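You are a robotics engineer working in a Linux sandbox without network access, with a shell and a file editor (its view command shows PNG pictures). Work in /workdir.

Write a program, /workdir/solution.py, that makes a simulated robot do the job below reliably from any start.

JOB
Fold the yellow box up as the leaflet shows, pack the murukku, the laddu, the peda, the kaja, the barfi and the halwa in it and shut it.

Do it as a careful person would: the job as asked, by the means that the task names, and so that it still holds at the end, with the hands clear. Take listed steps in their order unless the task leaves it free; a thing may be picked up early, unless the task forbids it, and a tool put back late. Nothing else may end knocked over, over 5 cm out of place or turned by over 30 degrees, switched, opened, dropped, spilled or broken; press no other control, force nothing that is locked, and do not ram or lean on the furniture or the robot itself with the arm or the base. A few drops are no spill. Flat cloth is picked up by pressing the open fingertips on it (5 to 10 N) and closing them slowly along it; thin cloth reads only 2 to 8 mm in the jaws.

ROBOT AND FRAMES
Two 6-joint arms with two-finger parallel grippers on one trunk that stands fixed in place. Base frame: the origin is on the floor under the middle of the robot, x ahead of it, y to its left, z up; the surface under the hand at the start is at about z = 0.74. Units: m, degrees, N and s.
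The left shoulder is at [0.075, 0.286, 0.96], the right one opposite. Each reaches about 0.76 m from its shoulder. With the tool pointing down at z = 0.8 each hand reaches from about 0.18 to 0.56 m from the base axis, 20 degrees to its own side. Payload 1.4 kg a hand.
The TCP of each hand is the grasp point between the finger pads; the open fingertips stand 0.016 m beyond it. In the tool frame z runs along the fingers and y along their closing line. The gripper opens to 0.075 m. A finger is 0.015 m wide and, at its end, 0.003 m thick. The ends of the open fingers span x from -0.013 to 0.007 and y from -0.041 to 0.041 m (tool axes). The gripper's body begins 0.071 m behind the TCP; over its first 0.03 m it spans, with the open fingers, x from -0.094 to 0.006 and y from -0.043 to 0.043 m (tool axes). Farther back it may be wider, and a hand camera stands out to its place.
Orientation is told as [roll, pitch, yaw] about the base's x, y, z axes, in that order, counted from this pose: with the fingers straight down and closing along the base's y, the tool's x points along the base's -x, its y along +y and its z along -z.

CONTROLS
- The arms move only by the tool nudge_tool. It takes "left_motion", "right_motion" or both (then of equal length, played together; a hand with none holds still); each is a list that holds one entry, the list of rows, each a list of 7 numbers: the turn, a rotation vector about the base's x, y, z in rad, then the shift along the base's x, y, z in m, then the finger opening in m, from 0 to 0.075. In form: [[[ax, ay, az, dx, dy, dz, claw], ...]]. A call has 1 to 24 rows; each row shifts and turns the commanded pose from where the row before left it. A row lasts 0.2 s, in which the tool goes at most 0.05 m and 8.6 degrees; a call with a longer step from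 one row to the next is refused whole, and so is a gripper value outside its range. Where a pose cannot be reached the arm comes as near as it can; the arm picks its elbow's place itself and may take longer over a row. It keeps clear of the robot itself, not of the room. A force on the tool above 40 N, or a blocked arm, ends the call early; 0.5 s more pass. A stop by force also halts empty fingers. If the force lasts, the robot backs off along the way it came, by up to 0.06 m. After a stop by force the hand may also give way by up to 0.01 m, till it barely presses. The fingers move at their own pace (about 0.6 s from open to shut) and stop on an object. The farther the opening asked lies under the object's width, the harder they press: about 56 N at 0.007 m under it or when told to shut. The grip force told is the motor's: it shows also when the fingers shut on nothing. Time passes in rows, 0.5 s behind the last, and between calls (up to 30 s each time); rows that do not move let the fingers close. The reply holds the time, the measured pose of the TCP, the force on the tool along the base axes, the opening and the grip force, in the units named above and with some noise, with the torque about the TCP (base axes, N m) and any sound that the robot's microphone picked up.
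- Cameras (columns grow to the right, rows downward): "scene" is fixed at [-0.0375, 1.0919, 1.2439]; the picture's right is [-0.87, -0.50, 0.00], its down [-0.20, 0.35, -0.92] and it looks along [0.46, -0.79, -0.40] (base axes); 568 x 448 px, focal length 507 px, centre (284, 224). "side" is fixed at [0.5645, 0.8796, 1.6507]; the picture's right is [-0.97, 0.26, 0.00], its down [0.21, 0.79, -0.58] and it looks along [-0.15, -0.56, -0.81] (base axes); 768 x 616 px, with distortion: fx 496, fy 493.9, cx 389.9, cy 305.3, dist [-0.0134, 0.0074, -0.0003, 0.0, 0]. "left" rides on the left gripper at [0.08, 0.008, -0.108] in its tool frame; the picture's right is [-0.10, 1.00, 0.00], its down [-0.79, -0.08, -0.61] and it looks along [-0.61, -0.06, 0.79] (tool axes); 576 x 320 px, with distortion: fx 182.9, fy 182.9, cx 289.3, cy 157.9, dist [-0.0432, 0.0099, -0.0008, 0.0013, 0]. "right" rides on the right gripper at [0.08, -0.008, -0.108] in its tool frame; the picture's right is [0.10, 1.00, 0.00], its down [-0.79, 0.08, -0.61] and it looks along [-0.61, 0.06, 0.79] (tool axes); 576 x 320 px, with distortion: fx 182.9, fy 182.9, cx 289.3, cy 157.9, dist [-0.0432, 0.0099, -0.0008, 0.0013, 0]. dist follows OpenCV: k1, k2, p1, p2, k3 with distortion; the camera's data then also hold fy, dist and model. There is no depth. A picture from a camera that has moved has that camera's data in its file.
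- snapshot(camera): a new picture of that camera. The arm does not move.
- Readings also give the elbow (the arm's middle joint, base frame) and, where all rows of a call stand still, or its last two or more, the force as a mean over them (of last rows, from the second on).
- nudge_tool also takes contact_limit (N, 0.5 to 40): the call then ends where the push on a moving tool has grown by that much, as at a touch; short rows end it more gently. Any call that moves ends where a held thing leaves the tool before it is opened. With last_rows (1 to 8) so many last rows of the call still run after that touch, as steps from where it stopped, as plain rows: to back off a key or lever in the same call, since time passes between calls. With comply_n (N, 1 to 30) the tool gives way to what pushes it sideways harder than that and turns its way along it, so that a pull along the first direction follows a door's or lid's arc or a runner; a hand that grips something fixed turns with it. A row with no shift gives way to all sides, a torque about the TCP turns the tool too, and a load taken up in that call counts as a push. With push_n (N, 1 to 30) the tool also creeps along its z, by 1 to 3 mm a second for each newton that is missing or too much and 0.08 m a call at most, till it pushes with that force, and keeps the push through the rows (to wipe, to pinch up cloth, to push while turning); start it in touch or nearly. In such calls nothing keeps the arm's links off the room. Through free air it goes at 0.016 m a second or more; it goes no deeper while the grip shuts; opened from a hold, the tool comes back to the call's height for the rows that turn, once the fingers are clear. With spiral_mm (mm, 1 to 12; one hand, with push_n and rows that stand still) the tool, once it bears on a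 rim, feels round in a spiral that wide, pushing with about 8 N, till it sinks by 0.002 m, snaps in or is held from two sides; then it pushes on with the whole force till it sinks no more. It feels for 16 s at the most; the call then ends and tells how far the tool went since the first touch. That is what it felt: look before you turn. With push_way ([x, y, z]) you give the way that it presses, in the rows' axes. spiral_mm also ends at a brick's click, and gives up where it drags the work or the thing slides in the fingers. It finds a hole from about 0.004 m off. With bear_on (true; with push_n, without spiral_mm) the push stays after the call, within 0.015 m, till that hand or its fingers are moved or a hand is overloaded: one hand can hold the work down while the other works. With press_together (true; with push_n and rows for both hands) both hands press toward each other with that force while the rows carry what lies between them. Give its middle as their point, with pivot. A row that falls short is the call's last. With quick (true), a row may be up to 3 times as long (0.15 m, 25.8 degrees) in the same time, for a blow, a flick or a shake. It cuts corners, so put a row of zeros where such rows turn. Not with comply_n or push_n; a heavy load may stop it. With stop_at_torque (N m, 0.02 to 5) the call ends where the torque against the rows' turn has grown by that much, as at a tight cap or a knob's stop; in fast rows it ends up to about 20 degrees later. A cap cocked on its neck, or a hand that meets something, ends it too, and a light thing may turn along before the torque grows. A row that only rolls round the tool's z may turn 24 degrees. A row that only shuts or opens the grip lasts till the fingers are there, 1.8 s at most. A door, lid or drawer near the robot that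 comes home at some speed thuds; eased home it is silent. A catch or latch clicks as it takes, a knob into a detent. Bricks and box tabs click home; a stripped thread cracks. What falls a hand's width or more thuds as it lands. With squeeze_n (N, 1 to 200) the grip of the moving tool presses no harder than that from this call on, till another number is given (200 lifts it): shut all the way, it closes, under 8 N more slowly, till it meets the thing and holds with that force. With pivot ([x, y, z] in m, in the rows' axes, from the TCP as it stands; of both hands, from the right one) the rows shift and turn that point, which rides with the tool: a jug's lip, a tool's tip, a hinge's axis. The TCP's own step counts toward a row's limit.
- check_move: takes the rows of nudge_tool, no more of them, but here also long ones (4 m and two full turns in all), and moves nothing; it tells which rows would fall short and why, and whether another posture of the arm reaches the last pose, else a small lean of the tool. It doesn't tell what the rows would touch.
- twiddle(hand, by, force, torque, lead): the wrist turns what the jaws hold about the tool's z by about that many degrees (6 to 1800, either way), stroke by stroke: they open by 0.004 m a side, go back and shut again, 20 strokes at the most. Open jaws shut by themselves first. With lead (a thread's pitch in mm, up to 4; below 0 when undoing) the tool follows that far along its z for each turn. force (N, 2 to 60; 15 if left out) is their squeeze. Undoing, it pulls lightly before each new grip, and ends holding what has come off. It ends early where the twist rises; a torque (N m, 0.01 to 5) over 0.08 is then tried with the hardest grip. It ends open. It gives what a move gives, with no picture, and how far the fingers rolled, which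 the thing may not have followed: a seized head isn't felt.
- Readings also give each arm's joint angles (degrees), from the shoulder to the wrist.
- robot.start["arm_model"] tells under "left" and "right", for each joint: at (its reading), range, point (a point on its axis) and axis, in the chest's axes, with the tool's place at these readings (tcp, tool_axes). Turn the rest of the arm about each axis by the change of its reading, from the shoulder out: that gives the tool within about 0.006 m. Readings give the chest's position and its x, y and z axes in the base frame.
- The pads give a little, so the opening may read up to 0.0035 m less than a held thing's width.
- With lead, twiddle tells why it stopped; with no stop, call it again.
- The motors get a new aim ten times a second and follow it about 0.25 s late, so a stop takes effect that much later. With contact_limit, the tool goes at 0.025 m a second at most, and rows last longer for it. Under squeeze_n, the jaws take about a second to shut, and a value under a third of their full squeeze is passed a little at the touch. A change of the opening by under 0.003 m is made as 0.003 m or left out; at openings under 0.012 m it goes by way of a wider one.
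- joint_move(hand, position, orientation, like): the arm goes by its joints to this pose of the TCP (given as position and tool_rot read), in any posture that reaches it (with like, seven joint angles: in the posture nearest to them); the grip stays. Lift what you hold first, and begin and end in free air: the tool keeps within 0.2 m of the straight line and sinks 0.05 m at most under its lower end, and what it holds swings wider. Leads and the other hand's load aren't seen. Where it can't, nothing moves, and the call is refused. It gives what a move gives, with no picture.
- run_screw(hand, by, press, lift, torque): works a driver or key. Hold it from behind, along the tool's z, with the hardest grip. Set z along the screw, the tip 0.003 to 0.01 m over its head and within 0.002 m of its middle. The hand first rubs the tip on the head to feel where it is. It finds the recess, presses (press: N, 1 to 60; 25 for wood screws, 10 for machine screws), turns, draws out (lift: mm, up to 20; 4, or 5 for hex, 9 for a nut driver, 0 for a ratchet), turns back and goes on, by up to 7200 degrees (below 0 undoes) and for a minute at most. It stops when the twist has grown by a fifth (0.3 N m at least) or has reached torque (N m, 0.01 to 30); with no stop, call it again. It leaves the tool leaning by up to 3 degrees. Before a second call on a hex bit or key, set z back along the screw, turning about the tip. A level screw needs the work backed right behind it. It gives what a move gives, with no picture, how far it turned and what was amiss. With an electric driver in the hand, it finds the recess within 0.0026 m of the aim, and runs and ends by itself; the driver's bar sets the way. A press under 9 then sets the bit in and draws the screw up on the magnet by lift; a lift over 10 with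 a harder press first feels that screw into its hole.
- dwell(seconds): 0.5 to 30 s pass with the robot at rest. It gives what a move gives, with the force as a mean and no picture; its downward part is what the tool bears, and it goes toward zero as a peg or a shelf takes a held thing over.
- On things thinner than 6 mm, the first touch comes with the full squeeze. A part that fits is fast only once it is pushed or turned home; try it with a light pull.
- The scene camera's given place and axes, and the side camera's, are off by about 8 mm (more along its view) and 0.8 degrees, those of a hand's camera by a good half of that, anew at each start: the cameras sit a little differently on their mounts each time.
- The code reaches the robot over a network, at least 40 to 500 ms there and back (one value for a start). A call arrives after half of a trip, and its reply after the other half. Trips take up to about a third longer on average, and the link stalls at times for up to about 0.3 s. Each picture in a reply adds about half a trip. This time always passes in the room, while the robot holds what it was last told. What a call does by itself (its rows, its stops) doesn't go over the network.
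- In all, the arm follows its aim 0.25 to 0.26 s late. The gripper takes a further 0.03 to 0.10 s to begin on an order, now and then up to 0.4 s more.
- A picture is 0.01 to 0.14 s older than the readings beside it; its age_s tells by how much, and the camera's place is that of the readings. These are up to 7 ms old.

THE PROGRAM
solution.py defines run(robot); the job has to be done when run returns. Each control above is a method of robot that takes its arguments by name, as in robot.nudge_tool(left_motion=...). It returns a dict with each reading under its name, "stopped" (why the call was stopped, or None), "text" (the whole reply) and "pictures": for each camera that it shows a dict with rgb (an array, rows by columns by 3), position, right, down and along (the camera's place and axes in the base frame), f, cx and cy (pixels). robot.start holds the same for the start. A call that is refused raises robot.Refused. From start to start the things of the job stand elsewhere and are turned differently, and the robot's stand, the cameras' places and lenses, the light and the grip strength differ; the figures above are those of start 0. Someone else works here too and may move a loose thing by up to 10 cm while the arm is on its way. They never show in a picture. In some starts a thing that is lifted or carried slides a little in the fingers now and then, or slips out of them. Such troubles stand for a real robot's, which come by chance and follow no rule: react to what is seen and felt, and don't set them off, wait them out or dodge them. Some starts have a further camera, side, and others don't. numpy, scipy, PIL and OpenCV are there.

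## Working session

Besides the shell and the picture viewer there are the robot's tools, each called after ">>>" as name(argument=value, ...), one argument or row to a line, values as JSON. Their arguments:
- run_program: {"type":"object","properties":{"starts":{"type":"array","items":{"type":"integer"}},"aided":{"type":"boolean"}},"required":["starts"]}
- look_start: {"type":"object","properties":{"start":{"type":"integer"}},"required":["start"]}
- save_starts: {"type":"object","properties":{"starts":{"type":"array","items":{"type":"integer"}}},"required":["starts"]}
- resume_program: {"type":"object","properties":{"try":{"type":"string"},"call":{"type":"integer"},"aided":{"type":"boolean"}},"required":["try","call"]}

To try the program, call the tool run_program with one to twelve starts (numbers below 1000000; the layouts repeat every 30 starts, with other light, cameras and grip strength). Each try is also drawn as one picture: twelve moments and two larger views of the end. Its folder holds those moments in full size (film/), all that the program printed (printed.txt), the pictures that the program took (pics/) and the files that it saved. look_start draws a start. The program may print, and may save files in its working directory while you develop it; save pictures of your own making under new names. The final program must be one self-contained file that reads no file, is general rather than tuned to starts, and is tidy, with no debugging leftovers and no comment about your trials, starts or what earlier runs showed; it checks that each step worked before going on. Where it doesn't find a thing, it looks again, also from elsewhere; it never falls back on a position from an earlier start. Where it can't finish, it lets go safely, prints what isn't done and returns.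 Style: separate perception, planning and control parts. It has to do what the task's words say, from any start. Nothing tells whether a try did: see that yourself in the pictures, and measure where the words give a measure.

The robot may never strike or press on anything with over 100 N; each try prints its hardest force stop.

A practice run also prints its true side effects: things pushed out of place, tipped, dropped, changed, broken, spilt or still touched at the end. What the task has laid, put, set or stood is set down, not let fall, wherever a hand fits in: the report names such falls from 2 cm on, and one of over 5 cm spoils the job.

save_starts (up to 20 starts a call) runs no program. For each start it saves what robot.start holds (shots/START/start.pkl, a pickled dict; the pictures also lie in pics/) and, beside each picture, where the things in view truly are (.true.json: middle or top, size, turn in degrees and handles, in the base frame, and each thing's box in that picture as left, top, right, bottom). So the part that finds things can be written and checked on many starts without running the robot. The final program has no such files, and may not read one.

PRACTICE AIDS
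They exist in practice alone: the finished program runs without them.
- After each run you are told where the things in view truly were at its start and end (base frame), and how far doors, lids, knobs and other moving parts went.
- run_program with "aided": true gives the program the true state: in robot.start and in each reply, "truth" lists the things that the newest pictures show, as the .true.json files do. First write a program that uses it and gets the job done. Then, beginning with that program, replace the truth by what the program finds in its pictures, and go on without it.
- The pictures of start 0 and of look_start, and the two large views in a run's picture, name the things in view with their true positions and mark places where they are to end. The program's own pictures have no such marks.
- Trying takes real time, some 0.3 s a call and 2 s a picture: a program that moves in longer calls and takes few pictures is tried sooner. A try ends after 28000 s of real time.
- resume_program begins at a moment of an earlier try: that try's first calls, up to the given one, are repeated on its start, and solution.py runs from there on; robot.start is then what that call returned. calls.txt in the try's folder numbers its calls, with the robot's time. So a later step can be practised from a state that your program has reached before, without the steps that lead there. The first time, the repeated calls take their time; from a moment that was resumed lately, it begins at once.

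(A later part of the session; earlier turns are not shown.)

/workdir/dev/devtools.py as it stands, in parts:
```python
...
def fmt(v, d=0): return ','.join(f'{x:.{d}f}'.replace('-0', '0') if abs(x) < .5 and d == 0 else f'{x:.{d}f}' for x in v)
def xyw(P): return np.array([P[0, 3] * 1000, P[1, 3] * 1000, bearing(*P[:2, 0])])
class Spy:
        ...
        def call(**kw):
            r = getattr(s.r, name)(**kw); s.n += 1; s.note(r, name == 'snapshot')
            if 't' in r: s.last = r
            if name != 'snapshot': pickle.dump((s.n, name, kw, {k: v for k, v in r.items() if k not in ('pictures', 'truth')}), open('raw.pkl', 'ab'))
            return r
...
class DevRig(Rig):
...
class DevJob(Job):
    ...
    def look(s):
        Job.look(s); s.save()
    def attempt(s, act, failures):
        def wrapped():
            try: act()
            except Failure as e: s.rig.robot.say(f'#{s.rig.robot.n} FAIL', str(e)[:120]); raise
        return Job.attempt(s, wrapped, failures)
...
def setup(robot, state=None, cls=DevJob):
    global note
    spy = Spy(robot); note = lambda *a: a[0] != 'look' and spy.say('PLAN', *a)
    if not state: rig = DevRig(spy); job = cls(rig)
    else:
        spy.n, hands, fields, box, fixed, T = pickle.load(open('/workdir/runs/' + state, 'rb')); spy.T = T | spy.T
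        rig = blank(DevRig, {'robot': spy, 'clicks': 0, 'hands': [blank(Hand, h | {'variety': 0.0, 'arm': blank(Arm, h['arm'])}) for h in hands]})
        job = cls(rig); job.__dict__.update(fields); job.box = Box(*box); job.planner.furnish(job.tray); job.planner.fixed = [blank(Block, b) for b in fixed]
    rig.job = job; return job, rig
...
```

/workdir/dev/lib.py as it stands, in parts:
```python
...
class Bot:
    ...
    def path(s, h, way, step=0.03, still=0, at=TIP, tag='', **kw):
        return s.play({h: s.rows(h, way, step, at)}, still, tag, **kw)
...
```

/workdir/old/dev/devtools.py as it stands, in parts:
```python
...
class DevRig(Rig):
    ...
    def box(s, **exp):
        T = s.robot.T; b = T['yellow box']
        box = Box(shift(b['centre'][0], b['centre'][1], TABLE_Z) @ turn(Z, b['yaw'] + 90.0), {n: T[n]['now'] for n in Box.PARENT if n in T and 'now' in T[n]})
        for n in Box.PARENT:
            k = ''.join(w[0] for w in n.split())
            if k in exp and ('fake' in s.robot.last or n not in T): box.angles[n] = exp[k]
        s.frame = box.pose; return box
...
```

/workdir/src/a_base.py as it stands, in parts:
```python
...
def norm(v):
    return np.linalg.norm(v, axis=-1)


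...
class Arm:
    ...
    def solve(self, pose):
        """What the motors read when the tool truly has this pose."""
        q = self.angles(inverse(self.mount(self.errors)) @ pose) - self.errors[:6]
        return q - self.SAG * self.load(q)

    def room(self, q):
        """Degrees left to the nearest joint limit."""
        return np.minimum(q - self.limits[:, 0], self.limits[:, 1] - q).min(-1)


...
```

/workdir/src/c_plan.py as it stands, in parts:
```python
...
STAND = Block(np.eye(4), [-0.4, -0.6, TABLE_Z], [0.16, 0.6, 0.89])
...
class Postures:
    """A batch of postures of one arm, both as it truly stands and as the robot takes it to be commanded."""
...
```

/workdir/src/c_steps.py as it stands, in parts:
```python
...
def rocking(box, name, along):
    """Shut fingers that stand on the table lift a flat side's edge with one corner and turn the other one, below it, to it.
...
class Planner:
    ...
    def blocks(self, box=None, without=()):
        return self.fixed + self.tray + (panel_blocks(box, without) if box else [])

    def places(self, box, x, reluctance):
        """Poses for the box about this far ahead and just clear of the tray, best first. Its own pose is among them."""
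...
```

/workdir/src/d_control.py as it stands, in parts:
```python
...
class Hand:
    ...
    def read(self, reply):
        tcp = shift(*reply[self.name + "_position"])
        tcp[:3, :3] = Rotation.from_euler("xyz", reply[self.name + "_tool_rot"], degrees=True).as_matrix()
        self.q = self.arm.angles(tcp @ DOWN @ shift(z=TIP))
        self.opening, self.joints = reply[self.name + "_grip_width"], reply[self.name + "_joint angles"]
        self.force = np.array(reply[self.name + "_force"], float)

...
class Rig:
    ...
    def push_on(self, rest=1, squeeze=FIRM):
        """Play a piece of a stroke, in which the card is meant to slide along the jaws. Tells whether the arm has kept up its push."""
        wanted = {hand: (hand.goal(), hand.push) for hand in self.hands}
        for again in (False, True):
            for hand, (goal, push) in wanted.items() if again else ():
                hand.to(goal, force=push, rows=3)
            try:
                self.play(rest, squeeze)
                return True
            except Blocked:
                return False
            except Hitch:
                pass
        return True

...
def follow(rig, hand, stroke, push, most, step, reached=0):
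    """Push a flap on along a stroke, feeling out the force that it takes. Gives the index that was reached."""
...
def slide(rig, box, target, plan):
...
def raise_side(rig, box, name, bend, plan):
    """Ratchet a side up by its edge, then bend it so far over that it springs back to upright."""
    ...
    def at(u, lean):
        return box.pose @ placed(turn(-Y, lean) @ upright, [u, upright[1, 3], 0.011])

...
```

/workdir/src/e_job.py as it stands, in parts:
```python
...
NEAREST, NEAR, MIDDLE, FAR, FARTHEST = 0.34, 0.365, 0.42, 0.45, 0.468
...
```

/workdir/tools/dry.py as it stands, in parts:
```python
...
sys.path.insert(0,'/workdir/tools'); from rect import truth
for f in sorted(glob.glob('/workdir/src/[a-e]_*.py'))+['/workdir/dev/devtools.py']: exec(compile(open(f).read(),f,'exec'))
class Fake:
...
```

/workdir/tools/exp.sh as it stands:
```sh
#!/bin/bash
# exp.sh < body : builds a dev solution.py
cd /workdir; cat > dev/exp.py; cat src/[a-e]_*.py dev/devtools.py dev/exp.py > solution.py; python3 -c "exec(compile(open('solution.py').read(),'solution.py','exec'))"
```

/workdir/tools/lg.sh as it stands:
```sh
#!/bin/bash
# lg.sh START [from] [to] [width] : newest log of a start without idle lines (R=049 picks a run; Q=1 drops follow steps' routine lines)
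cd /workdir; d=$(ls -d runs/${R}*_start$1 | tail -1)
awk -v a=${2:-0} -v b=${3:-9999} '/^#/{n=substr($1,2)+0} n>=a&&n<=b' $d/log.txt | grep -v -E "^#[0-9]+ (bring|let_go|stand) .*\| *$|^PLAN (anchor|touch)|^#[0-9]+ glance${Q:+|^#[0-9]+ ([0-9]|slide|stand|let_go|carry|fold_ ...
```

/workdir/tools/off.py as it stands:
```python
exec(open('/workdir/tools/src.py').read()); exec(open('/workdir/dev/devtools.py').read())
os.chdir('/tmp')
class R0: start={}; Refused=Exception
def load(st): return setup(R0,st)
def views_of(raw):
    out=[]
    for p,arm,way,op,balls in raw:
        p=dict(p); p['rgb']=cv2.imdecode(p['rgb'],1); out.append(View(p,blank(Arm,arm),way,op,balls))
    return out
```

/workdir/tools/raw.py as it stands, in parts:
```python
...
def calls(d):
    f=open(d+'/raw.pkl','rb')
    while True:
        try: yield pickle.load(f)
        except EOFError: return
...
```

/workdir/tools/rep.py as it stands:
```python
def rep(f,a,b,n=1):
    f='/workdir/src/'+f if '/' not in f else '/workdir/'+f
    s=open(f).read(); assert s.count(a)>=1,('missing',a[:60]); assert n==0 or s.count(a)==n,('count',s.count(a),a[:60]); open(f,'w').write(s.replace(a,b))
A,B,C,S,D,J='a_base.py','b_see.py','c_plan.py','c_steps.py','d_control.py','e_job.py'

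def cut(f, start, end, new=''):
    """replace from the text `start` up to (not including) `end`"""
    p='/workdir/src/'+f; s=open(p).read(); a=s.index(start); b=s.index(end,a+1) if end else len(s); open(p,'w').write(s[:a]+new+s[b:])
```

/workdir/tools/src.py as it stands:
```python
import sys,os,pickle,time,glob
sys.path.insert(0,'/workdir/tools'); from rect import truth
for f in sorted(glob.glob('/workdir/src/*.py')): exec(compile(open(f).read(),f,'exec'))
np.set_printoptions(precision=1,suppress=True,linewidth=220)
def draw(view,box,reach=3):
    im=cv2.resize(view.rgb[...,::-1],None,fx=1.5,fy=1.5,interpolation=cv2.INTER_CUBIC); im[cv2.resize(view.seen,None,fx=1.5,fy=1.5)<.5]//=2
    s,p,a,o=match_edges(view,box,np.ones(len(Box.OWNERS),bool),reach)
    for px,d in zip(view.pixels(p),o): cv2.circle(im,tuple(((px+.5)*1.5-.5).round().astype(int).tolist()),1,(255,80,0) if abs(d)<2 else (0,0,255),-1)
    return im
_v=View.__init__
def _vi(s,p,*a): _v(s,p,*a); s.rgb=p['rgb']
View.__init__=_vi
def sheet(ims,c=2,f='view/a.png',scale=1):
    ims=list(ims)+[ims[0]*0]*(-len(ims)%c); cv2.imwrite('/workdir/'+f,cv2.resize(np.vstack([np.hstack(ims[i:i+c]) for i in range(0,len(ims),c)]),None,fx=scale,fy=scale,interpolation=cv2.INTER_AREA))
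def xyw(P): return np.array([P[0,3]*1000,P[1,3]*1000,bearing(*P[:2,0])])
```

```bash
cd /workdir && cp -r src old/ctx17 && grep "survey" runs/087_start*/log.txt | cut -c6-110; R=087 tools/lg.sh 84 30 200 200 | grep -v "bring\|glance" | cut -c1-170 | head -64
```

```text
087_start60/log.txt:PLAN survey 16 0.98 [0.5, 0.4]
087_start62/log.txt:PLAN survey 16 0.99 [0.66, 0.43]
087_start64/log.txt:PLAN survey 16 0.99 [0.55, 0.44]
087_start66/log.txt:PLAN survey 16 0.99 [0.55, 0.42]
087_start69/log.txt:PLAN survey 16 0.99 [0.47, 0.4]
087_start70/log.txt:PLAN survey 16 0.99 [0.51, 0.45]
087_start72/log.txt:PLAN survey 16 0.99 [0.52, 0.24]
087_start73/log.txt:PLAN survey 16 0.99 [0.63, 0.24]
087_start75/log.txt:PLAN survey 16 0.99 [0.61, 0.28]
087_start78/log.txt:PLAN survey 16 0.98 [0.61, 0.57]
087_start78/log.txt:PLAN survey 16 0.99 [0.62, 0.57]
087_start78/log.txt:PLAN survey 16 0.98 [0.6, 0.57]
087_start80/log.txt:PLAN survey 16 0.99 [0.56, 0.5]
087_start84/log.txt:PLAN survey 16 0.97 [0.49, 0.45]
PLAN survey 16 0.97 [0.49, 0.45]
LOOK box 295,248,10 gauge -9.7,1.2,-0.4 tray 438,-38,0 1,1
#32 DONE find t=60 real=117 cpu=12
PLAN raise the right side r4:0.14 l96:0.96 gap 12
PLAN slide the box l0:1.00 r1:0.98 gap 92
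PLAN slide the box l0:1.00 r1:0.98 gap 92
#37 slide l 106,91,3 e -3,-1,0 F -5,0,6 r 66,-145,4 e -2,-4,0 F -5,-1,7 | 357,234,5
#38 slide l 106,91,73 e 1,0,2 F -1,0,-1 r 66,-145,74 e 0,3,1 F -2,-2,0 | 358,235,5
#43 LOOK 269/273 348,235,4 e 0,-1,0 
PLAN raise the right side r3:0.14 l67:0.91 gap 28
#49 raise_side l -15,25,5 e 0,1,1 F 2,9,17 r -15,-152,0 e 2,0,4 F 0,-14,0 | rs=1
#51 STOP 26/32 t6.5 stopped in row 10 (left hand): the force on the tool passed its limit at 40 N (the readings are from after the stop); the commanded pose is now the me
#51 FAIL stopped in row 10 (left hand): the force on the tool passed its limit at 40 N (the readings are from after the stop); th
#52 retreat l -15,22,6 e -1,-1,0 F 1,0,1 r -23,-139,15 e 3,5,7 F -1,-1,1
#53 retreat l -15,50,59 e 1,4,-3 F 0,0,-1 | 357,232,5
#54 retreat r -39,-139,73 e 7,0,0 F 1,2,-0
#60 LOOK 297/300 349,232,4 e 1,-1,0 rs=0(+0) rfe=0(+0) rbe=-0(-0)
PLAN raise the right side r4:0.23 l67:0.90 gap 30
PLAN slide the box l0:0.93 r0:0.93 gap 101
PLAN slide the box l0:0.95 r4:0.91 gap 98
#66 slide l 46,125,3 e -6,-2,0 F -4,-1,5 r 28,-114,4 e -5,-3,0 F -4,-4,7 | 366,236,3
#67 slide l 46,125,3 e 10,2,0 F -4,0,3 r 28,-114,4 e 3,0,0 F -2,-2,4 | 376,242,1
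#68 slide l 46,125,3 e 13,2,0 F 0,0,6 r 28,-114,4 e 4,2,0 F -3,-3,5 | 377,242,1
#69 slide l 46,125,3 e 12,2,0 F 3,-1,8 r 28,-114,4 e 4,3,0 F -1,-2,7
#70 slide l 46,125,3 e 12,2,0 F 2,0,8 r 28,-114,4 e 4,4,0 F 1,0,9
#71 slide l 46,125,73 e 0,2,0 F 0,-1,-1 r 28,-114,74 e 0,2,0 F 0,0,-2
#75 LOOK 283/286 368,242,0 e 1,0,0 
PLAN raise the right side r5:0.18 l67:0.91 gap 37
#81 raise_side l -15,25,5 e -2,-6,0 F 0,4,13 r -15,-152,0 e -2,90,22 F -1,-2,0 | 377,237,1
#82 let_go l -15,25,65 e 1,-4,0 F -1,0,-1 r -15,-152,40 e 4,7,19 F -1,-2,-1 | 377,236,1
#86 LOOK 297/300 368,236,1 e 0,-1,0 rs=0(+0) rfe=0(+0) rbe=-0(-0)
PLAN raise the right side r4:-0.13 l66:0.85 gap 27
#92 raise_side l -40,25,5 e 0,0,0 F -1,9,17 r -15,-152,0 e 2,1,4 F 2,-13,0 | rs=1
LAG  [r lag 0.5,-2.0,-1.4,0.9,-0.9,0.8 29mm 2.9deg]
#94 STOP 26/32 t6.5 stopped in row 24 (right hand): the arm was blocked; the commanded pose is now the measured one | 376,229,1 rs=0
#95 raise_side l -42,16,5 e -1,0,1 F -1,1,17 r -15,-168,70 e -4,3,0 F 1,2,-1
#101 LOOK 251/253 367,228,1 e 1,-1,0 rs=0(+0) rfe=-0(-0) rbe=-1(-1)
PLAN raise the right side r4:-0.01 l69:0.88 gap 42
PLAN slide the box l2:0.89 r7:0.85 gap 109
PLAN slide the box l19:0.83 r3:0.86 gap 82
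#106 stand l 20,120,5 e -1,-3,0 F 0,1,6 r 20,-120,6 e -2,1,0 F 1,1,8 | 376,228,1
#107 slide l 20,127,5 e 0,-5,0 F -2,-4,11 r 16,-113,6 e 0,-3,0 F 1,-5,8 | 376,231,1
#108 slide l 20,127,5 e 0,-2,0 F 0,-3,4 r 16,-113,6 e -1,-1,0 F 0,-3,7 | 376,234,0
#109 slide l 20,127,75 e 1,1,1 F -1,0,-1 r 16,-113,76 e 1,0,-2 F 0,-1,-1 | 376,235,0
#113 LOOK 264/265 367,235,0 e 1,-1,0 
PLAN raise the right side r5:-0.12 l556:0.82 gap 30
#119 raise_side l -15,25,6 e -7,-8,-1 F 1,6,13 r -15,-152,0 e 0,97,32 F -1,-1,-1 | 373,228,1
#120 let_go l -15,25,66 e 0,-5,2 F -1,-1,-1 r -15,-152,40 e 2,6,6 F 0,0,0 | 372,226,0
#124 LOOK 254/254 363,226,0 e 1,-1,1 rs=-0(-0) rfe=0(+0) rbe=0(+0)
PLAN raise the right side r4:-0.38 l67:0.87 gap 30
PLAN slide the box l4:0.88 r5:0.79 gap 50
PLAN slide the box l2:0.90 r2:0.84 gap 26
#130 slide l 22,134,5 e 1,-4,0 F -2,-4,9 r 22,-106,5 e -4,-2,0 F -2,-4,6 | 373,233,0
#131 slide l 22,134,75 e 1,-2,0 F 0,0,-1 r 22,-106,75 e 1,0,-3 F -1,0,-1 | 374,234,0
#135 LOOK 273/274 365,234,0 e 1,0,0 
PLAN raise the right side r5:-0.41 l554:0.84 gap 24
#141 raise_side l 10,25,7 e -1,-1,0 F 1,9,16 r -15,-152,0 e -1,-2,4 F -1,-14,0 | rs=3
LAG  [r lag 3.2,-4.8,-3.8,-10.8,-6.7,3.4 126mm 21.5deg]
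#143 STOP 26/32 t6.5 stopped in row 24 (right hand): the arm was blocked (hand on something outside); the commanded pose is now the measured one | rs=0
#144 raise_side l 8,23,6 e 1,1,0 F -1,2,17 r -15,-168,14 e -2,5,-1 F 2,2,-1
#145 let_go l 8,23,66 e -2,-2,-1 F 1,0,-1 r -15,-168,54 e -1,6,3 F -1,-1,-1 | 374,233,0
#151 LOOK 279/281 365,233,0 e 1,-1,0 rs=0(-0) rfe=0(+0) rbe=-0(-0)
PLAN raise the right side r4:-0.44 l67:0.91 gap 30
#157 raise_side l -15,25,5 e 0,2,1 F -1,10,18 r -15,-152,0 e 1,-2,5 F 0,-15,1 | rs=4
```

```bash
cd /workdir && python3 - <<'P'
import re
def fn(s,name):
    m=re.search(r'^( *)def '+name+r'\(.*?(?=^\1(?:def|class) |\Z)',s,re.S|re.M); print(m.group(0).rstrip()+'\n')
d=open('/workdir/src/d_control.py').read()
for n in ('follow','raise_side','stand','hold_down'): fn(d,n)
s=open('/workdir/src/c_steps.py').read()
for n in ('rocking','side_stroke','raise_side'): fn(s,n)
P
cat > tools/fn.py <<'P'
import re,sys,glob
for name in sys.argv[1:]:
    f,_,name=name.rpartition(':')
    for p in sorted(glob.glob(f'/workdir/src/*{f}*.py')):
        for m in re.finditer(r'^( *)def '+name+r'\(.*?(?=^(?:\1)?(?:def|class) |\Z)',open(p).read(),re.S|re.M): print(m.group(0).rstrip()+'\n')
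P
```

```text
def follow(rig, hand, stroke, push, most, step, reached=0):
    """Push a flap on along a stroke, feeling out the force that it takes. Gives the index that was reached."""
    points = stroke.poses[:, :3, 3]
    along = np.r_[0.0, np.cumsum(norm(np.diff(points, axis=0)))]
    aim = stalls = 0
    for _ in range(int(3 * along[-1] / step) + 6):
        aim = np.clip(np.searchsorted(along, along[reached] + step), aim, len(points) - 1)
        hand.to(stroke.poses[aim], stroke.grips[aim], stroke.forces[aim] + push * stroke.ways[aim], rows=3)
        rig.tag = f'{aim}/{len(points) - 1} t{push:.1f}'  # DEV
        pushing = rig.push_on()
        off = norm(points - hand.tip())
        if off.min() > 0.025:
            break
        stalls = stalls + (push >= most) if along[off.argmin()] < along[reached] + 0.002 else 0
        reached = off.argmin()
        if along[reached] > along[-1] - 0.003 or stalls > 1 or not pushing:
            break
        push = np.clip(push + 130.0 * (along[aim] - along[reached]), 0.0, most)
    return reached

def raise_side(rig, box, name, bend, plan):
    """Ratchet a side up by its edge, then bend it so far over that it springs back to upright."""
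    (worker, path), (helper, (hold,)) = plan.items()
    stand(rig, {worker: path[0], helper: hold})
    level = shift(z=np.clip(worker.tip()[2] - path[0, 2, 3], -0.003, 0.003))
    box, path = box.at(level @ box.pose), level @ path
    out, first = box.frame(name, 0.0)[:3, 0], max(0.0, box.angles[name] - 2.0)
    for _ in range(6):
        last = 32.0 + 2.6 * first if first < 17.0 else 125.0 if first < 55.0 else 150.0
        flat = first < 4.0
        poses, ways, forces, _ = stroke = side_stroke(box, name, path[3 if flat else -1], first, last)
        seat = path[1] if flat else poses[0]
        down = -np.interp(first, (12.0, 20.0), (5.0, 0.0)) * Z
        worker.to(shift(*(0.006 * out)) @ seat, force=down, step=0.008, rows=3).to(seat, force=down, rows=3)
        helper.to(hold, force=-PIN * Z, rows=len(worker.rows)).to(force=forces[0] * [-0.65, -0.65, 0.0] - PIN * Z, rows=6)
        worker.to(force=forces[0] + down, rows=6)
        rig.play()
        slid = out @ (seat[:3, 3] - worker.tip()) - 0.003
        if slid > 0.022:
            break
        if slid > 0.003 and first < 30.0:
            box, path, poses[:] = box.at(shift(*(-slid * out)) @ box.pose), shift(*(-slid * out)) @ path, shift(*(-slid * out)) @ poses
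        if flat:
            worker.to(force=forces[0] + down / 2).to(path[2], force=worker.push, rows=7).to(path[3], force=forces[0] + down / 5, rows=7)
            worker.to(poses[13], force=forces[13] + 6.5 * ways[13], rows=5)
            reached = follow(rig, worker, stroke, 6.5, 9.0, 0.011, 13)
        else:
            reached = follow(rig, worker, stroke, 5.0, *((9.0, 0.011) if last < 90.0 else (7.0, 0.014)))
        if first + reached > 128.0:
            crease_side(rig, box, name, worker, stroke, bend)
        for k in range(reached, max(0, int(80.0 - first)), -14):
            worker.to(poses[k])
        worker.to(placed(poses[0], [*(poses[0, :2, 3] + 0.016 * out[:2]), max(worker.goal()[2, 3], worker.tip()[2])]), rows=5)
        helper.to(force=-HOLD * Z, rows=4)
        rig.play()
        if not first + 3.0 < sprung(first + reached) < 69.0:
            break
        first = sprung(first + reached)
    worker.rise(0.04)
    let_go(rig, helper)

def stand(rig, poses):
    """Set shut fingers down on the card or the table."""
    for hand, pose in poses.items():
        hand.to(shift(z=0.012) @ pose, rows=3).to(pose, rows=4).to(force=-7.0 * Z, rows=4)
    rig.play()
    for hand, pose in poses.items():
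        hand.learn_height(pose)

def hold_down(rig, helper, pose):
    stand(rig, {helper: pose})
    helper.to(pose, force=-HOLD * Z, rows=3)
    rig.play(0)

def rocking(box, name, along):
    """Shut fingers that stand on the table lift a flat side's edge with one corner and turn the other one, below it, to it.

    At first they overhang the edge a little, so that it doesn't bear on their very tips.
    """
    side = side_of(name)
    axes = box.pose @ leaning(np.array([0.0, 17.0, 17.0]), side * np.array([3.0, 3.0, -4.0]), -side * np.array([8.0, 8.0, -6.0]))
    return placed(axes, apply(box.frame(name, 0.0), [0.0555, -side * along, -CARD / 2]) + bulge(axes, -Z) * Z)

def side_stroke(box, name, axes, first, last):
    """Shut fingers press against a side's free edge and take it from one angle to another."""
    angles = np.arange(first, last + 0.5)
    flap, depth = box.frame(name, angles), np.interp(first, (4, 17, 45, 60), (0.003, 0.015, 0.015, 0.009))
    points = (apply(flap, [0.0515, 0.0, -CARD / 2]) + (inverse(box.pose) @ axes)[..., 0, 3:] * box.pose[:3, 0]
              - depth * np.where(angles[:, None] < 90, Z, flap[:, :3, 0]))
    inward = np.interp(angles, (10, 25, 50, 80, 100), (13.0, 10.5, 4.0, 2.0, 0.5))
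    ways = flap[:, :3, 2] * np.minimum(1.0, (angles - first) / (12 + 0.6 * first))[:, None]
    poses = placed(axes, points + 0.004 * box.frame(name, 0.0)[:3, 0] + bulge(axes, -Z) * Z)
    return Stroke(poses, ways, -inward[:, None] * flap[:, :3, 0], 0.0 * angles)

    def raise_side(self, box, name):
        side, ahead, choices = side_of(name), np.arange(0.0, 31.0, 5.0), []
        for along in (-0.015, -0.05):
            stroke = side_stroke(box, name, (box.pose @ shift(along) @ leaning(ahead, -2.0 * side))[:, None], 0.0, 140.0)
            stroke = Stroke(stroke.poses[:, SIDE_KEYS], *(part[SIDE_KEYS] for part in stroke[1:]))
            stroke.poses[:, 1:4] = rocking(box, name, along)
            stroke.poses[:, 0] = shift(*(0.007 * side * box.pose[:3, 1])) @ stroke.poses[:, 1]
            spots = [(along + offset, -side * 0.025) for offset in (-0.025, 0.0, 0.025)]
            choices += self.with_hold(box, stroke, ahead / 60 - 8.0 * along, 6.0 * stroke.ways + stroke.forces, (name,), spots)
        return best_pair(choices, "raise the " + name)
```

```bash
cd /workdir && for d in runs/087_start*; do echo "${d: -2} $(grep -h 'LOOK box' $d/log.txt | cut -d' ' -f4,5) $(grep -h 'PLAN touch r' $d/log.txt | head -3 | cut -d' ' -f4 | tr '\n' ' ')"; grep -h -A1 "raise_side .*,-152,0 e" $d/log.txt | head -2 | sed 's/ l -[0-9]*,25.* r / r /' | cut -c1-110 | tr '\n' ' '; echo; done; grep "PLAN touch" runs/087_start84/log.txt | cut -d' ' -f3,4 | tr '\n' ';'; echo; R=087 tools/lg.sh 84 157 200 200 | grep -v "bring\|glance" | cut -c1-150 | head -24; cat tools/raw.py
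```

```text
60 gauge -5.5,0.3,0.3 -1.0 -1.2 -2.2 
#47 raise_side l 10,25,5 e -3,-1,0 F -1,10,17 r -15,-152,0 e -5,0,1 F -1,-14,-1 | 365,133,-1 #48 26/32 t6.5 r -15,-147,22 e -4,7,7 F -1,-10,-0 | rs=35 
62 gauge 9.2,1.7,0.1 0.4 1.0 0.1 

64 gauge -1.0,-0.0,0.6 1.0 1.0 1.5 
#36 raise_side r -15,-152,0 e -2,2,1 F 4,-11,1 |  #37 26/32 t6.5 r -15,-147,22 e -1,9,9 F 0,-9,-1 | rs=38 
66 gauge -2.9,2.3,-0.5 2.7 2.3 2.7 
#52 raise_side l 10,25,5 e -1,-1,0 F 0,10,19 r -15,-152,0 e -1,0,1 F -2,-14,0 | 369,189,-3 #53 26/32 t6.5 r -15,-147,22 e -1,10,13 F -1,-9,0 | rs=44 
69 gauge 8.9,-2.2,-0.4 -0.3 -0.3 -1.1 
#46 raise_side l 10,25,5 e -2,1,0 F -2,10,17 r -15,-152,0 e -2,0,1 F -1,-16,-1 |  #47 26/32 t6.5 r -15,-147,22 e -2,6,4 F 1,-10,-1 | rs=33 
70 gauge -8.8,1.4,-0.3 -3.0 -1.9 -1.7 
#96 raise_side r -15,-152,0 e -5,-1,8 F -3,-16,0 | rs=7 LAG  [r lag 2.4,-3.0,-3.1,-11.3,-6.8,3.1 104mm 19.4deg] 
72 gauge -5.5,2.7,0.2 0.3 0.1 -0.1 
#48 raise_side r -15,-152,0 e 0,0,1 F 0,-14,0 |  #49 26/32 t6.5 r -15,-147,22 e 0,3,3 F 1,-10,-2 | rs=29 
73 gauge 8.4,-3.2,-0.2 0.7 0.3 -0.5 
#49 raise_side r -15,-152,0 e -3,-1,1 F 0,-15,0 |  #50 26/32 t6.5 r -15,-147,22 e -1,2,1 F 0,-11,-2 | rs=28 
75 gauge 0.1,5.9,0.8 2.5 2.3 1.6 
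#52 raise_side l 10,25,5 e -4,1,0 F -2,9,14 r -15,-152,0 e -1,1,0 F -1,-14,0 |  #53 26/32 t6.5 r -15,-147,22 e -9,17,-2 F -1,-7,-4 | 367,53,1 rs=23 
78  

80 gauge -3.0,0.5,-0.2 -1.7 -1.3 -1.5 
#38 raise_side r -15,-152,0 e -3,1,2 F -1,-16,0 | 348,248,2 #39 26/32 t6.5 r -15,-147,22 e -2,21,22 F 0,-6,0 | 347,247,2 rs=58 
84 gauge -9.7,1.2,-0.4 2.3 2.0 1.5 
#49 raise_side r -15,-152,0 e 2,0,4 F 0,-14,0 | rs=1 #51 STOP 26/32 t6.5 stopped in row 10 (left hand): the force on the tool passed its limit at 40 N (the reading 
l 2.4;r 2.3;r 2.0;l 0.5;l 2.3;r 1.5;r 2.1;l 1.4;r 1.8;l 1.3;l 1.3;r 1.5;r 1.8;l 0.6;l 1.7;r 1.6;r 1.7;l 0.9;r 2.0;l 1.5;r 1.9;l 1.6;
#157 raise_side l -15,25,5 e 0,2,1 F -1,10,18 r -15,-152,0 e 1,-2,5 F 0,-15,1 | rs=4
LAG  [r lag 3.2,-4.6,-3.0,-11.4,-6.9,3.4 121mm 21.2deg]
#159 STOP 26/32 t6.5 stopped in row 24 (right hand): the arm was blocked (hand on something outside); the commanded pose is now the measured one | rs=
#160 raise_side l -16,27,5 e -1,1,1 F 0,2,18 r -15,-168,19 e -1,6,-2 F 2,2,-1
#161 raise_side l -15,25,5 e 0,2,0 F 0,10,19 r -15,-152,3 e 1,0,3 F 1,-15,1 | 374,234,0
LAG  [r lag 3.0,-3.7,-4.1,-9.7,-5.4,3.7 114mm 19.6deg]
#163 STOP 13/42 t5.0 stopped in row 4 (right hand): the arm was blocked (hand on something outside); the commanded pose is now the measured one | rs=7
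#164 raise_side l -16,27,5 e -1,1,1 F 1,1,18 r -15,-168,12 e -1,5,0 F 1,4,-1
#171 LOOK 274/276 365,234,-1 e 0,-1,0 rs=7(+0) rfe=-0(-0) rbe=-0(-1)
PLAN raise the right side r4:-0.13 l70:0.87 gap 31
#177 raise_side l -15,25,6 e -1,-2,0 F -1,9,18 r -15,-152,3 e -1,-1,2 F 2,-13,1 | 373,234,0
LAG  [r lag 3.0,-3.8,-4.2,-10.3,-4.9,3.2 117mm 20.0deg]
#179 STOP 13/40 t5.0 stopped in row 4 (right hand): the arm was blocked (hand on something outside); the commanded pose is now the measured one
#180 raise_side l -17,23,6 e -1,0,1 F 1,2,19 r -15,-168,12 e -2,6,-1 F 1,3,-0
#187 LOOK 297/298 364,234,-1 e 1,0,0 rs=7(+0) rfe=0(+0) rbe=-0(-0)
GAVE UP raise the right side it did not work, though tried again and again
#188 retreat l -13,10,142 e 1,1,0 F -2,0,0 r -36,-106,135 e -1,0,2 F -3,-3,1
#189 retreat l -13,33,197 e 2,-1,-1 F 0,0,-1
#190 retreat r -46,-128,190 e -2,4,1 F 0,1,-2
import pickle,sys,glob,numpy as np
from scipy.spatial.transform import Rotation as R
def calls(d):
    f=open(d+'/raw.pkl','rb')
    while True:
        try: yield pickle.load(f)
        except EOFError: return
def feats(d):
    last=None
    for n,name,kw,r in calls(d):
        if name=='nudge_tool' and last:
            for h in ('left','right'):
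                if h+'_motion' in kw:
                    rows=np.array(kw[h+'_motion'][0]); c=rows[:,3:6].sum(0); m=np.subtract(r[h+'_position'],last[h+'_position'])
                    yield n,h,len(rows),np.linalg.norm(c)*1e3,np.linalg.norm(m)*1e3,m@c/max(np.linalg.norm(c),1e-9)*1e3,np.linalg.norm(r[h+'_force']),(r['stopped'] or '') if h in (r['stopped'] or '') else ''
        if 'left_position' in r: last=r
if __name__=='__main__':
    for d in sorted(glob.glob('/workdir/runs/'+sys.argv[1]+'*')):
        for n,h,k,c,m,p,F,st in feats(d):
            if st or (c>8 and p<float(sys.argv[2])*c): print(d[14:],n,h[0],k,f'cmd {c:.0f} moved {m:.1f} along {p:.1f} ({p/c:.2f}) F {F:.0f}',st[11:75])
```

```bash
cd /workdir && R=087 tools/lg.sh 70 30 135 200 | grep -v "bring\|glance\|PLAN slide" | cut -c1-150 | head -48; python3 - <<'P'
import sys; sys.path.insert(0,'/workdir/tools')
from raw import *
for n,name,kw,r in calls('/workdir/runs/087_start84'):
    if n in (140,141,142,143,144,157,158,159): print(n,name,r['right_position'],r['right_tool_rot'],r['right_force'],r['right_moment'],r['right_joint angles'])
P
```

```text
PLAN survey 16 0.99 [0.51, 0.45]
LOOK box 330,230,13 gauge -8.8,1.4,-0.3 tray 424,-33,6 2,1
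#32 DONE find t=41 real=78 cpu=12
#32 FAIL the hands have no room, wherever the box lies
#33 retreat l -25,80,74 e 0,0,0 F 0,0,1 r -14,-111,71 e 1,3,3 F -2,-2,0
#34 retreat l -40,88,131 e 2,-2,2 F 0,-1,-2
#35 retreat r -33,-122,127 e 2,-1,4 F 2,1,-0
#39 LOOK 254/255 330,230,13 e 0,0,0 
#39 FAIL the hands have no room, wherever the box lies
#40 retreat l 1,56,127 e 1,1,0 F -2,1,-1 r -17,-46,125 e -1,0,-1 F -2,-2,0
#41 retreat l -4,80,182 e -1,0,-1 F -1,0,-1
#42 retreat r -33,-65,180 e -1,1,5 F 0,-1,-2
#46 LOOK 273/275 330,230,13 e 0,0,0 
#46 FAIL the hands have no room, wherever the box lies
#47 retreat l 1,64,124 e 0,1,0 F 2,1,-0 r -24,-40,124 e 1,-1,0 F 2,2,-1
#48 retreat l -5,88,179 e 1,-2,1 F 0,0,-2
#49 retreat r -39,-59,179 e 1,2,5 F 0,1,-1
#53 LOOK 254/256 330,230,13 e 0,0,0 
#53 FAIL the hands have no room, wherever the box lies
#54 retreat l 1,59,126 e -1,0,-1 F -1,-1,1 r -17,-45,125 e 2,3,3 F -1,0,0
#55 retreat l -4,83,181 e 1,0,-1 F 0,0,-1
#56 retreat r -32,-65,180 e 0,2,4 F 0,0,-1
#60 LOOK 272/276 330,230,13 e -1,0,0 
#60 FAIL the hands have no room, wherever the box lies
#61 retreat l 0,59,128 e -1,1,-1 F 2,-1,-1 r -15,-50,125 e -1,-2,-2 F 3,2,0
#62 retreat l -5,83,183 e 2,-1,0 F 0,0,-1
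#63 retreat r -31,-70,179 e 0,2,3 F -1,0,-1
#67 LOOK 277/277 330,230,13 e 0,-1,0 
PLAN raise the right side r5:-0.87 l66:0.90 gap 32
#73 slide l 84,123,7 e -15,0,0 F -5,0,8 r 31,-111,5 e 1,-5,0 F -4,-4,7 | 367,242,6
#74 slide l 84,123,7 e 35,7,2 F 0,0,0 r 31,-111,5 e 5,-1,0 F -3,-4,5 | 379,250,1
#75 slide l 84,123,7 e 30,6,0 F 5,2,7 r 31,-111,5 e 5,0,1 F 0,-3,8
#76 slide l 84,123,7 e 26,5,0 F 6,2,8 r 31,-111,5 e 4,0,0 F -1,-4,10 | 377,249,2
#77 slide l 84,123,7 e -18,-4,-1 F 6,2,9 r 31,-111,5 e 1,0,0 F 0,-2,10 | 369,246,5
#78 slide l 84,123,77 e 0,-2,-1 F 0,0,-1 r 31,-111,75 e 3,1,4 F 1,0,-0 | 368,246,5
#81 LOOK 271/275 358,248,6 e -1,1,1 
PLAN raise the right side r4:-0.76 l71:0.88 gap 44
#86 slide l 23,114,6 e 0,-1,1 F -2,2,8 r 0,-125,6 e 4,4,-1 F 4,3,4 | 364,241,3
#87 slide l 23,114,6 e 0,-2,1 F -3,1,8 r 0,-125,6 e 2,3,-1 F 4,3,4 | 364,241,2
#88 slide l 23,114,76 e 2,-1,0 F 0,-1,-1 r -1,-125,76 e 3,0,5 F 0,0,-2
#91 LOOK 248/250 353,242,2 e -2,0,1 
PLAN raise the right side r4:-0.28 l70:0.79 gap 49
#96 raise_side l -15,25,6 e 1,-2,-1 F 0,9,17 r -15,-152,0 e -5,-1,8 F -3,-16,0 | rs=7
LAG  [r lag 2.4,-3.0,-3.1,-11.3,-6.8,3.1 104mm 19.4deg]
#98 STOP 26/32 t6.5 stopped in row 24 (right hand): the arm was blocked (hand on something outside); the commanded pose is now the measured one | 363,
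#99 raise_side l -16,23,6 e 0,0,0 F 0,1,16 r -15,-168,36 e -2,4,-1 F 2,2,-1
#101 STOP raise_side stopped in row 13 (left hand): the force on the tool passed its limit at 40 N (the readings are from after the stop); the command
#101 FAIL stopped in row 13 (left hand): the force on the tool passed its limit at 40 N (the readings are from after the stop); th
140 nudge_tool [0.3532, 0.1032, 0.7536] [1.9, -4.7, 7.7] [-2.3, -1.3, 9.3] [-0.02, -0.07, 0.01] [51.1, 68.2, 0.0, 49.6, 57.4, 91.8, 43.2]
141 nudge_tool [0.3545, 0.1168, 0.7604] [3.1, -5.3, 7.2] [-1.1, -14.0, 0.4] [-0.17, -0.02, -0.07] [51.8, 70.0, 0.0, 44.5, 59.6, 91.4, 44.4]
142 nudge_tool [0.345, 0.1122, 0.7778] [12.2, -18.4, -10.3] [-0.4, 0.6, 0.3] [-0.02, 0.05, 0.0] [54.6, 48.7, 0.0, 83.1, 29.1, 101.0, 61.1]
143 dwell [0.3457, 0.1115, 0.7777] [12.0, -18.6, -10.3] [-0.5, -0.9, -0.1] [-0.01, 0.01, -0.01] [54.6, 48.7, 0.0, 83.1, 29.2, 101.2, 61.0]
144 nudge_tool [0.3485, 0.0978, 0.7786] [13.5, -20.1, -8.9] [2.1, 2.3, -1.0] [-0.06, 0.01, -0.04] [53.4, 45.3, 0.0, 89.8, 23.3, 100.8, 57.8]
157 nudge_tool [0.3565, 0.1163, 0.761] [3.1, -5.7, 7.3] [0.3, -15.2, 0.7] [-0.1, -0.06, -0.01] [51.7, 69.8, 0.0, 44.7, 59.3, 91.7, 44.2]
158 nudge_tool [0.3471, 0.1122, 0.783] [12.3, -18.7, -10.4] [0.6, -0.3, 0.5] [-0.01, 0.01, -0.04] [54.5, 48.2, 0.0, 82.7, 29.7, 101.2, 61.0]
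159 dwell [0.3475, 0.1117, 0.7828] [12.2, -18.8, -10.4] [-0.6, -0.4, -1.0] [-0.03, 0.01, -0.02] [54.5, 48.2, 0.0, 82.7, 29.7, 101.3, 60.9]
```

```bash
cd /workdir && python3 tools/fn.py a_base:give a_base:drag_terms a_base:load d_control:pose | cut -c1-200; grep -n "STIFF\|SAG =\|LEAD =\|FLEX" src/*.py | head; python3 - <<'P'
import sys,re,glob; sys.path.insert(0,'/workdir/tools')
from raw import *
rows=[]
for d in sorted(glob.glob('/workdir/runs/087_start*')):
    L=open(d+'/log.txt').read().splitlines(); R={n:r for n,name,kw,r in calls(d)}
    for k,x in enumerate(L):
        m=re.match(r'#(\d+) raise_side .*([lr]) -?\d+,-?152,0 e (\S+) F (\S+)',x)
        if m:
            h='left' if m[2]=='l' else 'right'; q=np.delete(R[int(m[1])][h+'_joint angles'],2).round().astype(int)
            nx=re.search(r' e (\S+) F (\S+).*s=(\d+)',L[k+1])
            rows.append((h,q[2],d[-2:],m[1],q.tolist(),m[3],m[4],nx.groups() if nx else L[k+1][:30]))
for r in sorted(rows): print(r[0][0],*r[2:])
P
```

```text
    def give(self, q, force):
        """How far the command has to lie beyond q for the fingertips to push with this force."""
        torques = self.torques(q, force)
        return np.degrees(torques / self.STIFFNESS) + self.SAG * torques

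    def drag_terms(self, q, way, force):
        """How far each joint trails its command, per unit of each of the figures in DRAG_MEAN."""
        load, degrees = self.load(q), np.degrees(1.0 / self.STIFFNESS)
        return np.c_[np.diag(way), np.diag(way * np.abs(load - self.torques(q, force)) * degrees), -load * degrees]

    def load(self, q):
        """The torque of the arm's own weight on each joint."""
        pose, axes, points = self.chain(q)[:3]
        centres = np.concatenate([(points[..., :3, :] + points[..., 1:4, :]) / 2, points[..., 4:, :],
                                  apply(pose, [[-0.044, 0.0, -0.101]])], -2)
        beyond = np.triu(np.ones((6, 6))) * self.WEIGHTS
        return (axes * cross(beyond @ centres - beyond.sum(1)[:, None] * points, -Z)).sum(-1)

    def pose(self):
        """Where the fingertips are, with the links bent by what the motors' lag says they push."""
        lag = self.command - self.q
        band = [self.arm.drag_terms(self.q, np.full(6, way), self.push) @ self.arm.drag for way in (-1.0, 1.0)]
        torques = Arm.STIFFNESS * np.radians(lag - np.clip(lag, *band))
        return self.arm.pose(self.q - Arm.SAG * torques, self.way)

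src/a_base.py:110:    SAG = np.array([0.0, 0.05, 0.0, 0.56, 0.6, 0.0])           # degrees that a link bends per N m
src/a_base.py:112:    STIFFNESS = np.array([80.0, 85.0, 85.0, 14.0, 12.0, 10.0])  # N m per rad
src/a_base.py:187:        return np.degrees(torques / self.STIFFNESS) + self.SAG * torques
src/a_base.py:191:        load, degrees = self.load(q), np.degrees(1.0 / self.STIFFNESS)
src/d_control.py:4:LEAD = 0.1                  # how far a push may put the command beyond the fingertips before the arm counts as blocked
src/d_control.py:44:        torques = Arm.STIFFNESS * np.radians(lag - np.clip(lag, *band))
l 80 110 [-23, 38, 110, 32, 92, -28] 0,2,0 -1,14,8 ('2,1,-2', '1,11,-2', '25')
l 73 100 [21, 36, 112, 34, 92, 13] -3,-2,0 0,15,1 ('-2,-4,0', '0,10,-2', '27')
l 66 102 [-3, 35, 114, 31, 93, -13] -2,-2,0 2,16,4 ('-1,-3,-1', '-1,9,-3', '26')
l 75 103 [18, 35, 114, 31, 89, 17] -2,-1,1 -2,15,-1 ('-2,-5,1', '0,11,-2', '27')
l 72 98 [21, 35, 115, 31, 91, 18] -2,-2,1 1,14,1 ('-1,-6,1', '-1,9,-2', '28')
l 62 97 [-5, 35, 116, 32, 90, -12] -2,1,-1 2,17,6 ('-1,0,0', '0,11,-1', '27')
l 69 94 [5, 33, 119, 32, 92, -2] -3,1,0 -3,16,1 ('-2,-2,-1', '0,11,-2', '27')
l 60 95 [6, 32, 120, 27, 91, -2] -2,-2,0 -2,16,1 ('-2,-4,-1', '-1,10,-2', '25')
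r 84 81 [55, 73, 34, 51, 84, 47] -2,90,22 -1,-2,0 #82 let_go l -15,25,65 e 1,-4,
r 70 96 [52, 73, 37, 68, 92, 45] -5,-1,8 -3,-16,0 LAG  [r lag 2.4,-3.0,-3.1,-11.
r 84 119 [55, 70, 38, 49, 84, 47] 0,97,32 -1,-1,-1 #120 let_go l -15,25,66 e 0,-5
r 80 38 [53, 73, 39, 68, 91, 46] -3,1,2 -1,-16,0 ('-2,21,22', '0,-6,0', '58')
r 84 92 [52, 72, 40, 61, 92, 43] 2,1,4 2,-13,0 LAG  [r lag 0.5,-2.0,-1.4,0.9,
r 84 141 [52, 70, 44, 60, 91, 44] -1,-2,4 -1,-14,0 LAG  [r lag 3.2,-4.8,-3.8,-10.
r 64 36 [46, 70, 45, 66, 92, 30] -2,2,1 4,-11,1 ('-1,9,9', '0,-9,-1', '38')
r 84 157 [52, 70, 45, 59, 92, 44] 1,-2,5 0,-15,1 LAG  [r lag 3.2,-4.6,-3.0,-11.
r 84 49 [52, 69, 46, 58, 92, 40] 2,0,4 0,-14,0 #51 STOP 26/32 t6.5 stopped in
r 66 52 [49, 59, 66, 54, 93, 40] -1,0,1 -2,-14,0 ('-1,10,13', '-1,-9,0', '44')
r 69 46 [42, 54, 77, 51, 90, 33] -2,0,1 -1,-16,-1 ('-2,6,4', '1,-10,-1', '33')
r 60 47 [42, 51, 83, 47, 90, 38] -5,0,1 -1,-14,-1 ('-4,7,7', '-1,-10,-0', '35')
r 75 52 [32, 45, 95, 41, 92, 20] -1,1,0 -1,-14,0 ('-9,17,-2', '-1,-7,-4', '23')
r 73 49 [31, 42, 100, 40, 90, 23] -3,-1,1 0,-15,0 ('-1,2,1', '0,-11,-2', '28')
r 72 48 [33, 41, 102, 36, 92, 22] 0,0,1 0,-14,0 ('0,3,3', '1,-10,-2', '29')
```

```bash
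cd /workdir && grep -n "^STAND" -A2 src/*.py | cut -c1-200; python3 tools/fn.py c_steps:with_hold c_steps:slide | cut -c1-200; cat > /tmp/t4.py <<'P'
exec(open('/workdir/tools/off.py').read())
N=[]
for st in sys.argv[1:]:
    job,rig=load(st); note=lambda *a: N.append(" ".join(map(str,a[1:])))
    P=job.planner; box=job.box; h=rig.hands[1]; name='right side'
    def parts(po,blocks):
        hand = po.told[..., :-12, :]
        own = norm(hand[..., None, :3] - po.told[..., None, -5:, :3]) - hand[..., 3:] - 0.036
        gaps = [(po.room[..., None] - 3.0) / 1000, STAND.gaps(hand) - 0.016, STAND.gaps(po.true[..., :-12, :])]
        return [g.min(-1) for g in gaps+[np.min([b.gaps(po.true) for b in blocks],0)]]
    for pose in P.places(box,NEAR,0)[:14]:
        b=box.at(pose); out=[]
        for f in (lambda:P.raise_side(b,name),lambda:P.slide(box,pose)):
            try: f(); out.append(N[-1])
            except Failure: out.append('--')
        for along in (-0.015,-0.05):
            r=rocking(b,name,along); q=h.arm.solve(r); po=Postures(h.arm,q,0.0,13*b.pose[:3,1])
            out.append(f"j3 {q[0,2]:.0f} {[int(1000*g.min()) for g in parts(po,P.blocks())]}")
        print(fmt(xyw(pose)),*out,sep=' | ')
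P
python3 /tmp/t4.py 087_start70/state32.pkl
```

```text
src/b_see.py:11:STAND_EDGE = (0.16, 0.84)       # x and z of the lower front edge of the robot's stand
src/b_see.py-12-WOBBLE = np.array([0.0007] * 3 + [0.17] * 3)    # how far a camera may be off its calibrated pose
src/b_see.py-13-
--
src/c_plan.py:45:STAND = Block(np.eye(4), [-0.4, -0.6, TABLE_Z], [0.16, 0.6, 0.89])
src/c_plan.py-46-# Balls (x, y, z, radius) that cover one finger and the rest of a hand, from the point between the fingertips.
src/c_plan.py-47-FINGER = np.array([(0, 2, -3, 3), (-4, 3, -14, 6), (-2, 5, -30, 6), (-3, 8, -50, 8), (-22, 8, -50, 8), (-6, 10, -72, 11), (-33, 10, -72, 11),
    def with_hold(self, box, stroke, costs, force, touched, spots, swept=()):
        """Options for one hand to make one of the stroke's paths and for the other to hold the floor down on one of the spots."""
        holds, awkward = press_poses(box.pose, spots)
        return [(Options(worker, stroke.poses, costs, self.blocks(box, touched), stroke.grips, force),
                 Options(helper, holds[:, None], awkward, [*self.blocks(box), *swept], force=-HOLD * Z)) for worker, helper in self.pairs]

    def slide(self, box, target):
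        """Both hands stand on the flat card and slide it."""
        options = []
        for hand in self.hands:
            spots = [(u, 0.05) for u in (-0.06, -0.02, 0.02, 0.06)]
            if box.angles[hand.name + " side"] < 3.0:
                spots = [(-0.12, 0.075), (-0.04, 0.12), (0.02, 0.12)]
            poses, costs = press_poses(box.pose, np.array(spots) * [1, hand.side])
            costs += 3.0 * np.abs(apply(inverse(box.pose), poses[:, :3, 3])[:, 0] - 0.02)
            free = Options(hand, poses[:, None], costs, self.blocks(box), keep=500)
            paths = np.concatenate([free.paths, target @ inverse(box.pose) @ free.paths], 1)
            options.append(Options(hand, paths, 1.0 - free.scores, self.blocks()))
        return best_pair([options, options[::-1]], "slide the box")

365,256,0 | -- | l0:1.00 r2:0.97 gap 106 | j3 14 [-13, 24, 47, 31] | j3 45 [18, -8, 12, 34]
350,256,0 | -- | l0:1.00 r1:0.98 gap 147 | j3 33 [6, 10, 32, 32] | j3 51 [23, -22, -2, 36]
380,256,0 | -- | l0:1.00 r3:0.96 gap 143 | j3 14 [-13, 39, 62, 25] | j3 37 [10, 5, 27, 33]
350,280,0 | -- | l1:0.99 r3:0.96 gap 105 | j3 14 [-13, 7, 32, 51] | j3 33 [6, -25, -2, 59]
335,256,0 | -- | l0:1.00 r0:0.98 gap 91 | j3 43 [15, -3, 17, 34] | j3 57 [26, -37, -17, 38]
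395,256,0 | -- | l0:1.00 r4:0.96 gap 152 | j3 14 [-13, 53, 77, 17] | j3 23 [-4, 20, 42, 31]
365,288,-10 | -- | l1:0.99 r1:0.98 gap 94 | j3 14 [-13, 8, 21, 63] | j3 24 [-3, -24, -12, 77]
335,280,0 | -- | l1:0.99 r1:0.98 gap 98 | j3 14 [-13, -6, 17, 57] | j3 42 [14, -39, -17, 60]
350,288,-10 | -- | l1:0.99 r1:0.98 gap 97 | j3 14 [-13, -5, 6, 69] | j3 36 [8, -38, -27, 79]
380,288,-10 | -- | l1:0.99 r3:0.96 gap 101 | j3 14 [-13, 22, 36, 55] | j3 14 [-13, -10, 2, 75]
335,288,-10 | -- | l1:0.99 r1:0.98 gap 96 | j3 30 [2, -19, -8, 71] | j3 43 [15, -38, -42, 80]
395,288,-10 | -- | l1:0.99 r3:0.96 gap 96 | j3 14 [-13, 36, 51, 47] | j3 14 [-13, 3, 17, 67]
```

```bash
cd /workdir && sed -n 7,32p src/d_control.py && python3 - <<'P'
exec(open('/workdir/tools/rep.py').read())
rep(D,'''            except Blocked:
                return False
''','''            except Blocked:
                self.balked = True
                return False
''')
rep(D,'''    for _ in range(6):
        last = 32.0 + 2.6 * first if first < 17.0''','''    stretch = -np.interp(worker.aim[2], (30.0, 80.0), (6.0, 0.0)) * Z      # a stretched arm rises as it pushes
    for _ in range(6):
        # An arm that pushes hard may count as blocked at the end of a call, so it has to get far within the call.
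        step, more = (0.03, 1.0) if rig.balked else (0.011, 0.0)
        last = 32.0 + 8.0 * more + 2.6 * first if first < 17.0''')
rep(D,'''        down = -np.interp(first, (12.0, 20.0), (5.0, 0.0)) * Z
''','''        down = -np.interp(first, (12.0, 20.0), (5.0, 0.0)) * Z
        forces += np.outer(np.interp(first + np.arange(len(forces)), (5.0, 30.0), (1.0, 0.0)), stretch)
''')
rep(D,'follow(rig, worker, stroke, 6.5, 9.0, 0.011, 13)','follow(rig, worker, stroke, 6.5 + more, 9.0, step, 13)')
rep(D,'follow(rig, worker, stroke, 5.0, *((9.0, 0.011) if last < 90.0 else (7.0, 0.014)))','follow(rig, worker, stroke, 5.0 + more, *((9.0, step) if last < 90.0 else (7.0, 0.014)))')
rep('dev/devtools.py',"'clicks': 0,","'clicks': 0, 'balked': False,")
P
sed -n 115,122p src/d_control.py
```

```text
class Hand:
    """One arm: turns wanted true poses into rows of nudge_tool, making up for the joints' friction."""

    def __init__(self, name, start):
        chest = shift(*start["chest position"])
        chest[:3, :3] = Rotation.from_matrix(np.array(start["chest axes"], float).T).as_matrix()
        self.name, self.side = name, side_of(name)
        self.arm = Arm(start["arm_model"][name], chest)
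        self.way = np.zeros(6)                                     # the way each joint last turned
        self.run = np.zeros(6)                                     # and how far it has come that way
        self.lags = []                                             # drag terms and lags seen in free air
        self.touches = [0.0]                                       # by how much the fingertips stood lower than thought
        self.variety = 0.0                                         # how much chance counts in its plans; grows with failures
        self.read(start)
        self.arm.eye = inverse(self.arm.chain(self.q)[0]) @ told_pose(start["pictures"][name])
        self.grip = float(np.clip(self.opening, 0.0, WIDE))
        self.restart()

    def restart(self):
        """Take the measured pose as the commanded one, as the robot does after a stop."""
        self.adrift = True
        self.aim = self.command = self.q                           # joint angles last wanted and commanded
        self.push = np.zeros(3)                                    # force last wanted
        self.sent = self.arm.chain(self.q)[0] @ shift(z=-TIP)      # pose last commanded
        self.rows = []

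class Rig:
    """The robot: both hands and their cameras."""

    def __init__(self, robot):
        self.robot = robot
        self.hands = [Hand(name, robot.start) for name in HANDS]
        self.clicks = 0
```

```bash
cd /workdir && python3 - <<'P'
exec(open('/workdir/tools/rep.py').read())
rep(D,"        self.clicks = 0\n","        self.clicks = 0\n        self.balked = False     # whether a push has been stopped as blocked\n")
open('dev/devtools.py','a').write('''def which(robot, *states):
    def off(st): return sum(norm(h['q'] - np.delete(robot.start[h['name'] + '_joint angles'], 2)) for h in pickle.load(open('/workdir/runs/' + st, 'rb'))[1])
    return min(states, key=off)
''')
P
tools/exp.sh <<'E'
def run(robot):
    DevRig.verbose = True
    job, rig = setup(robot, which(robot, '087_start84/state43.pkl', '087_start84/state75.pkl', '087_start70/state91.pkl')); job.trust = True
    job.station = lambda x, planning, *d, **k: planning(job.box, *d)
    job.attempt(functools.partial(job.raise_side, 'right side'), 0); job.look()
E
```

```text
(no output)
```

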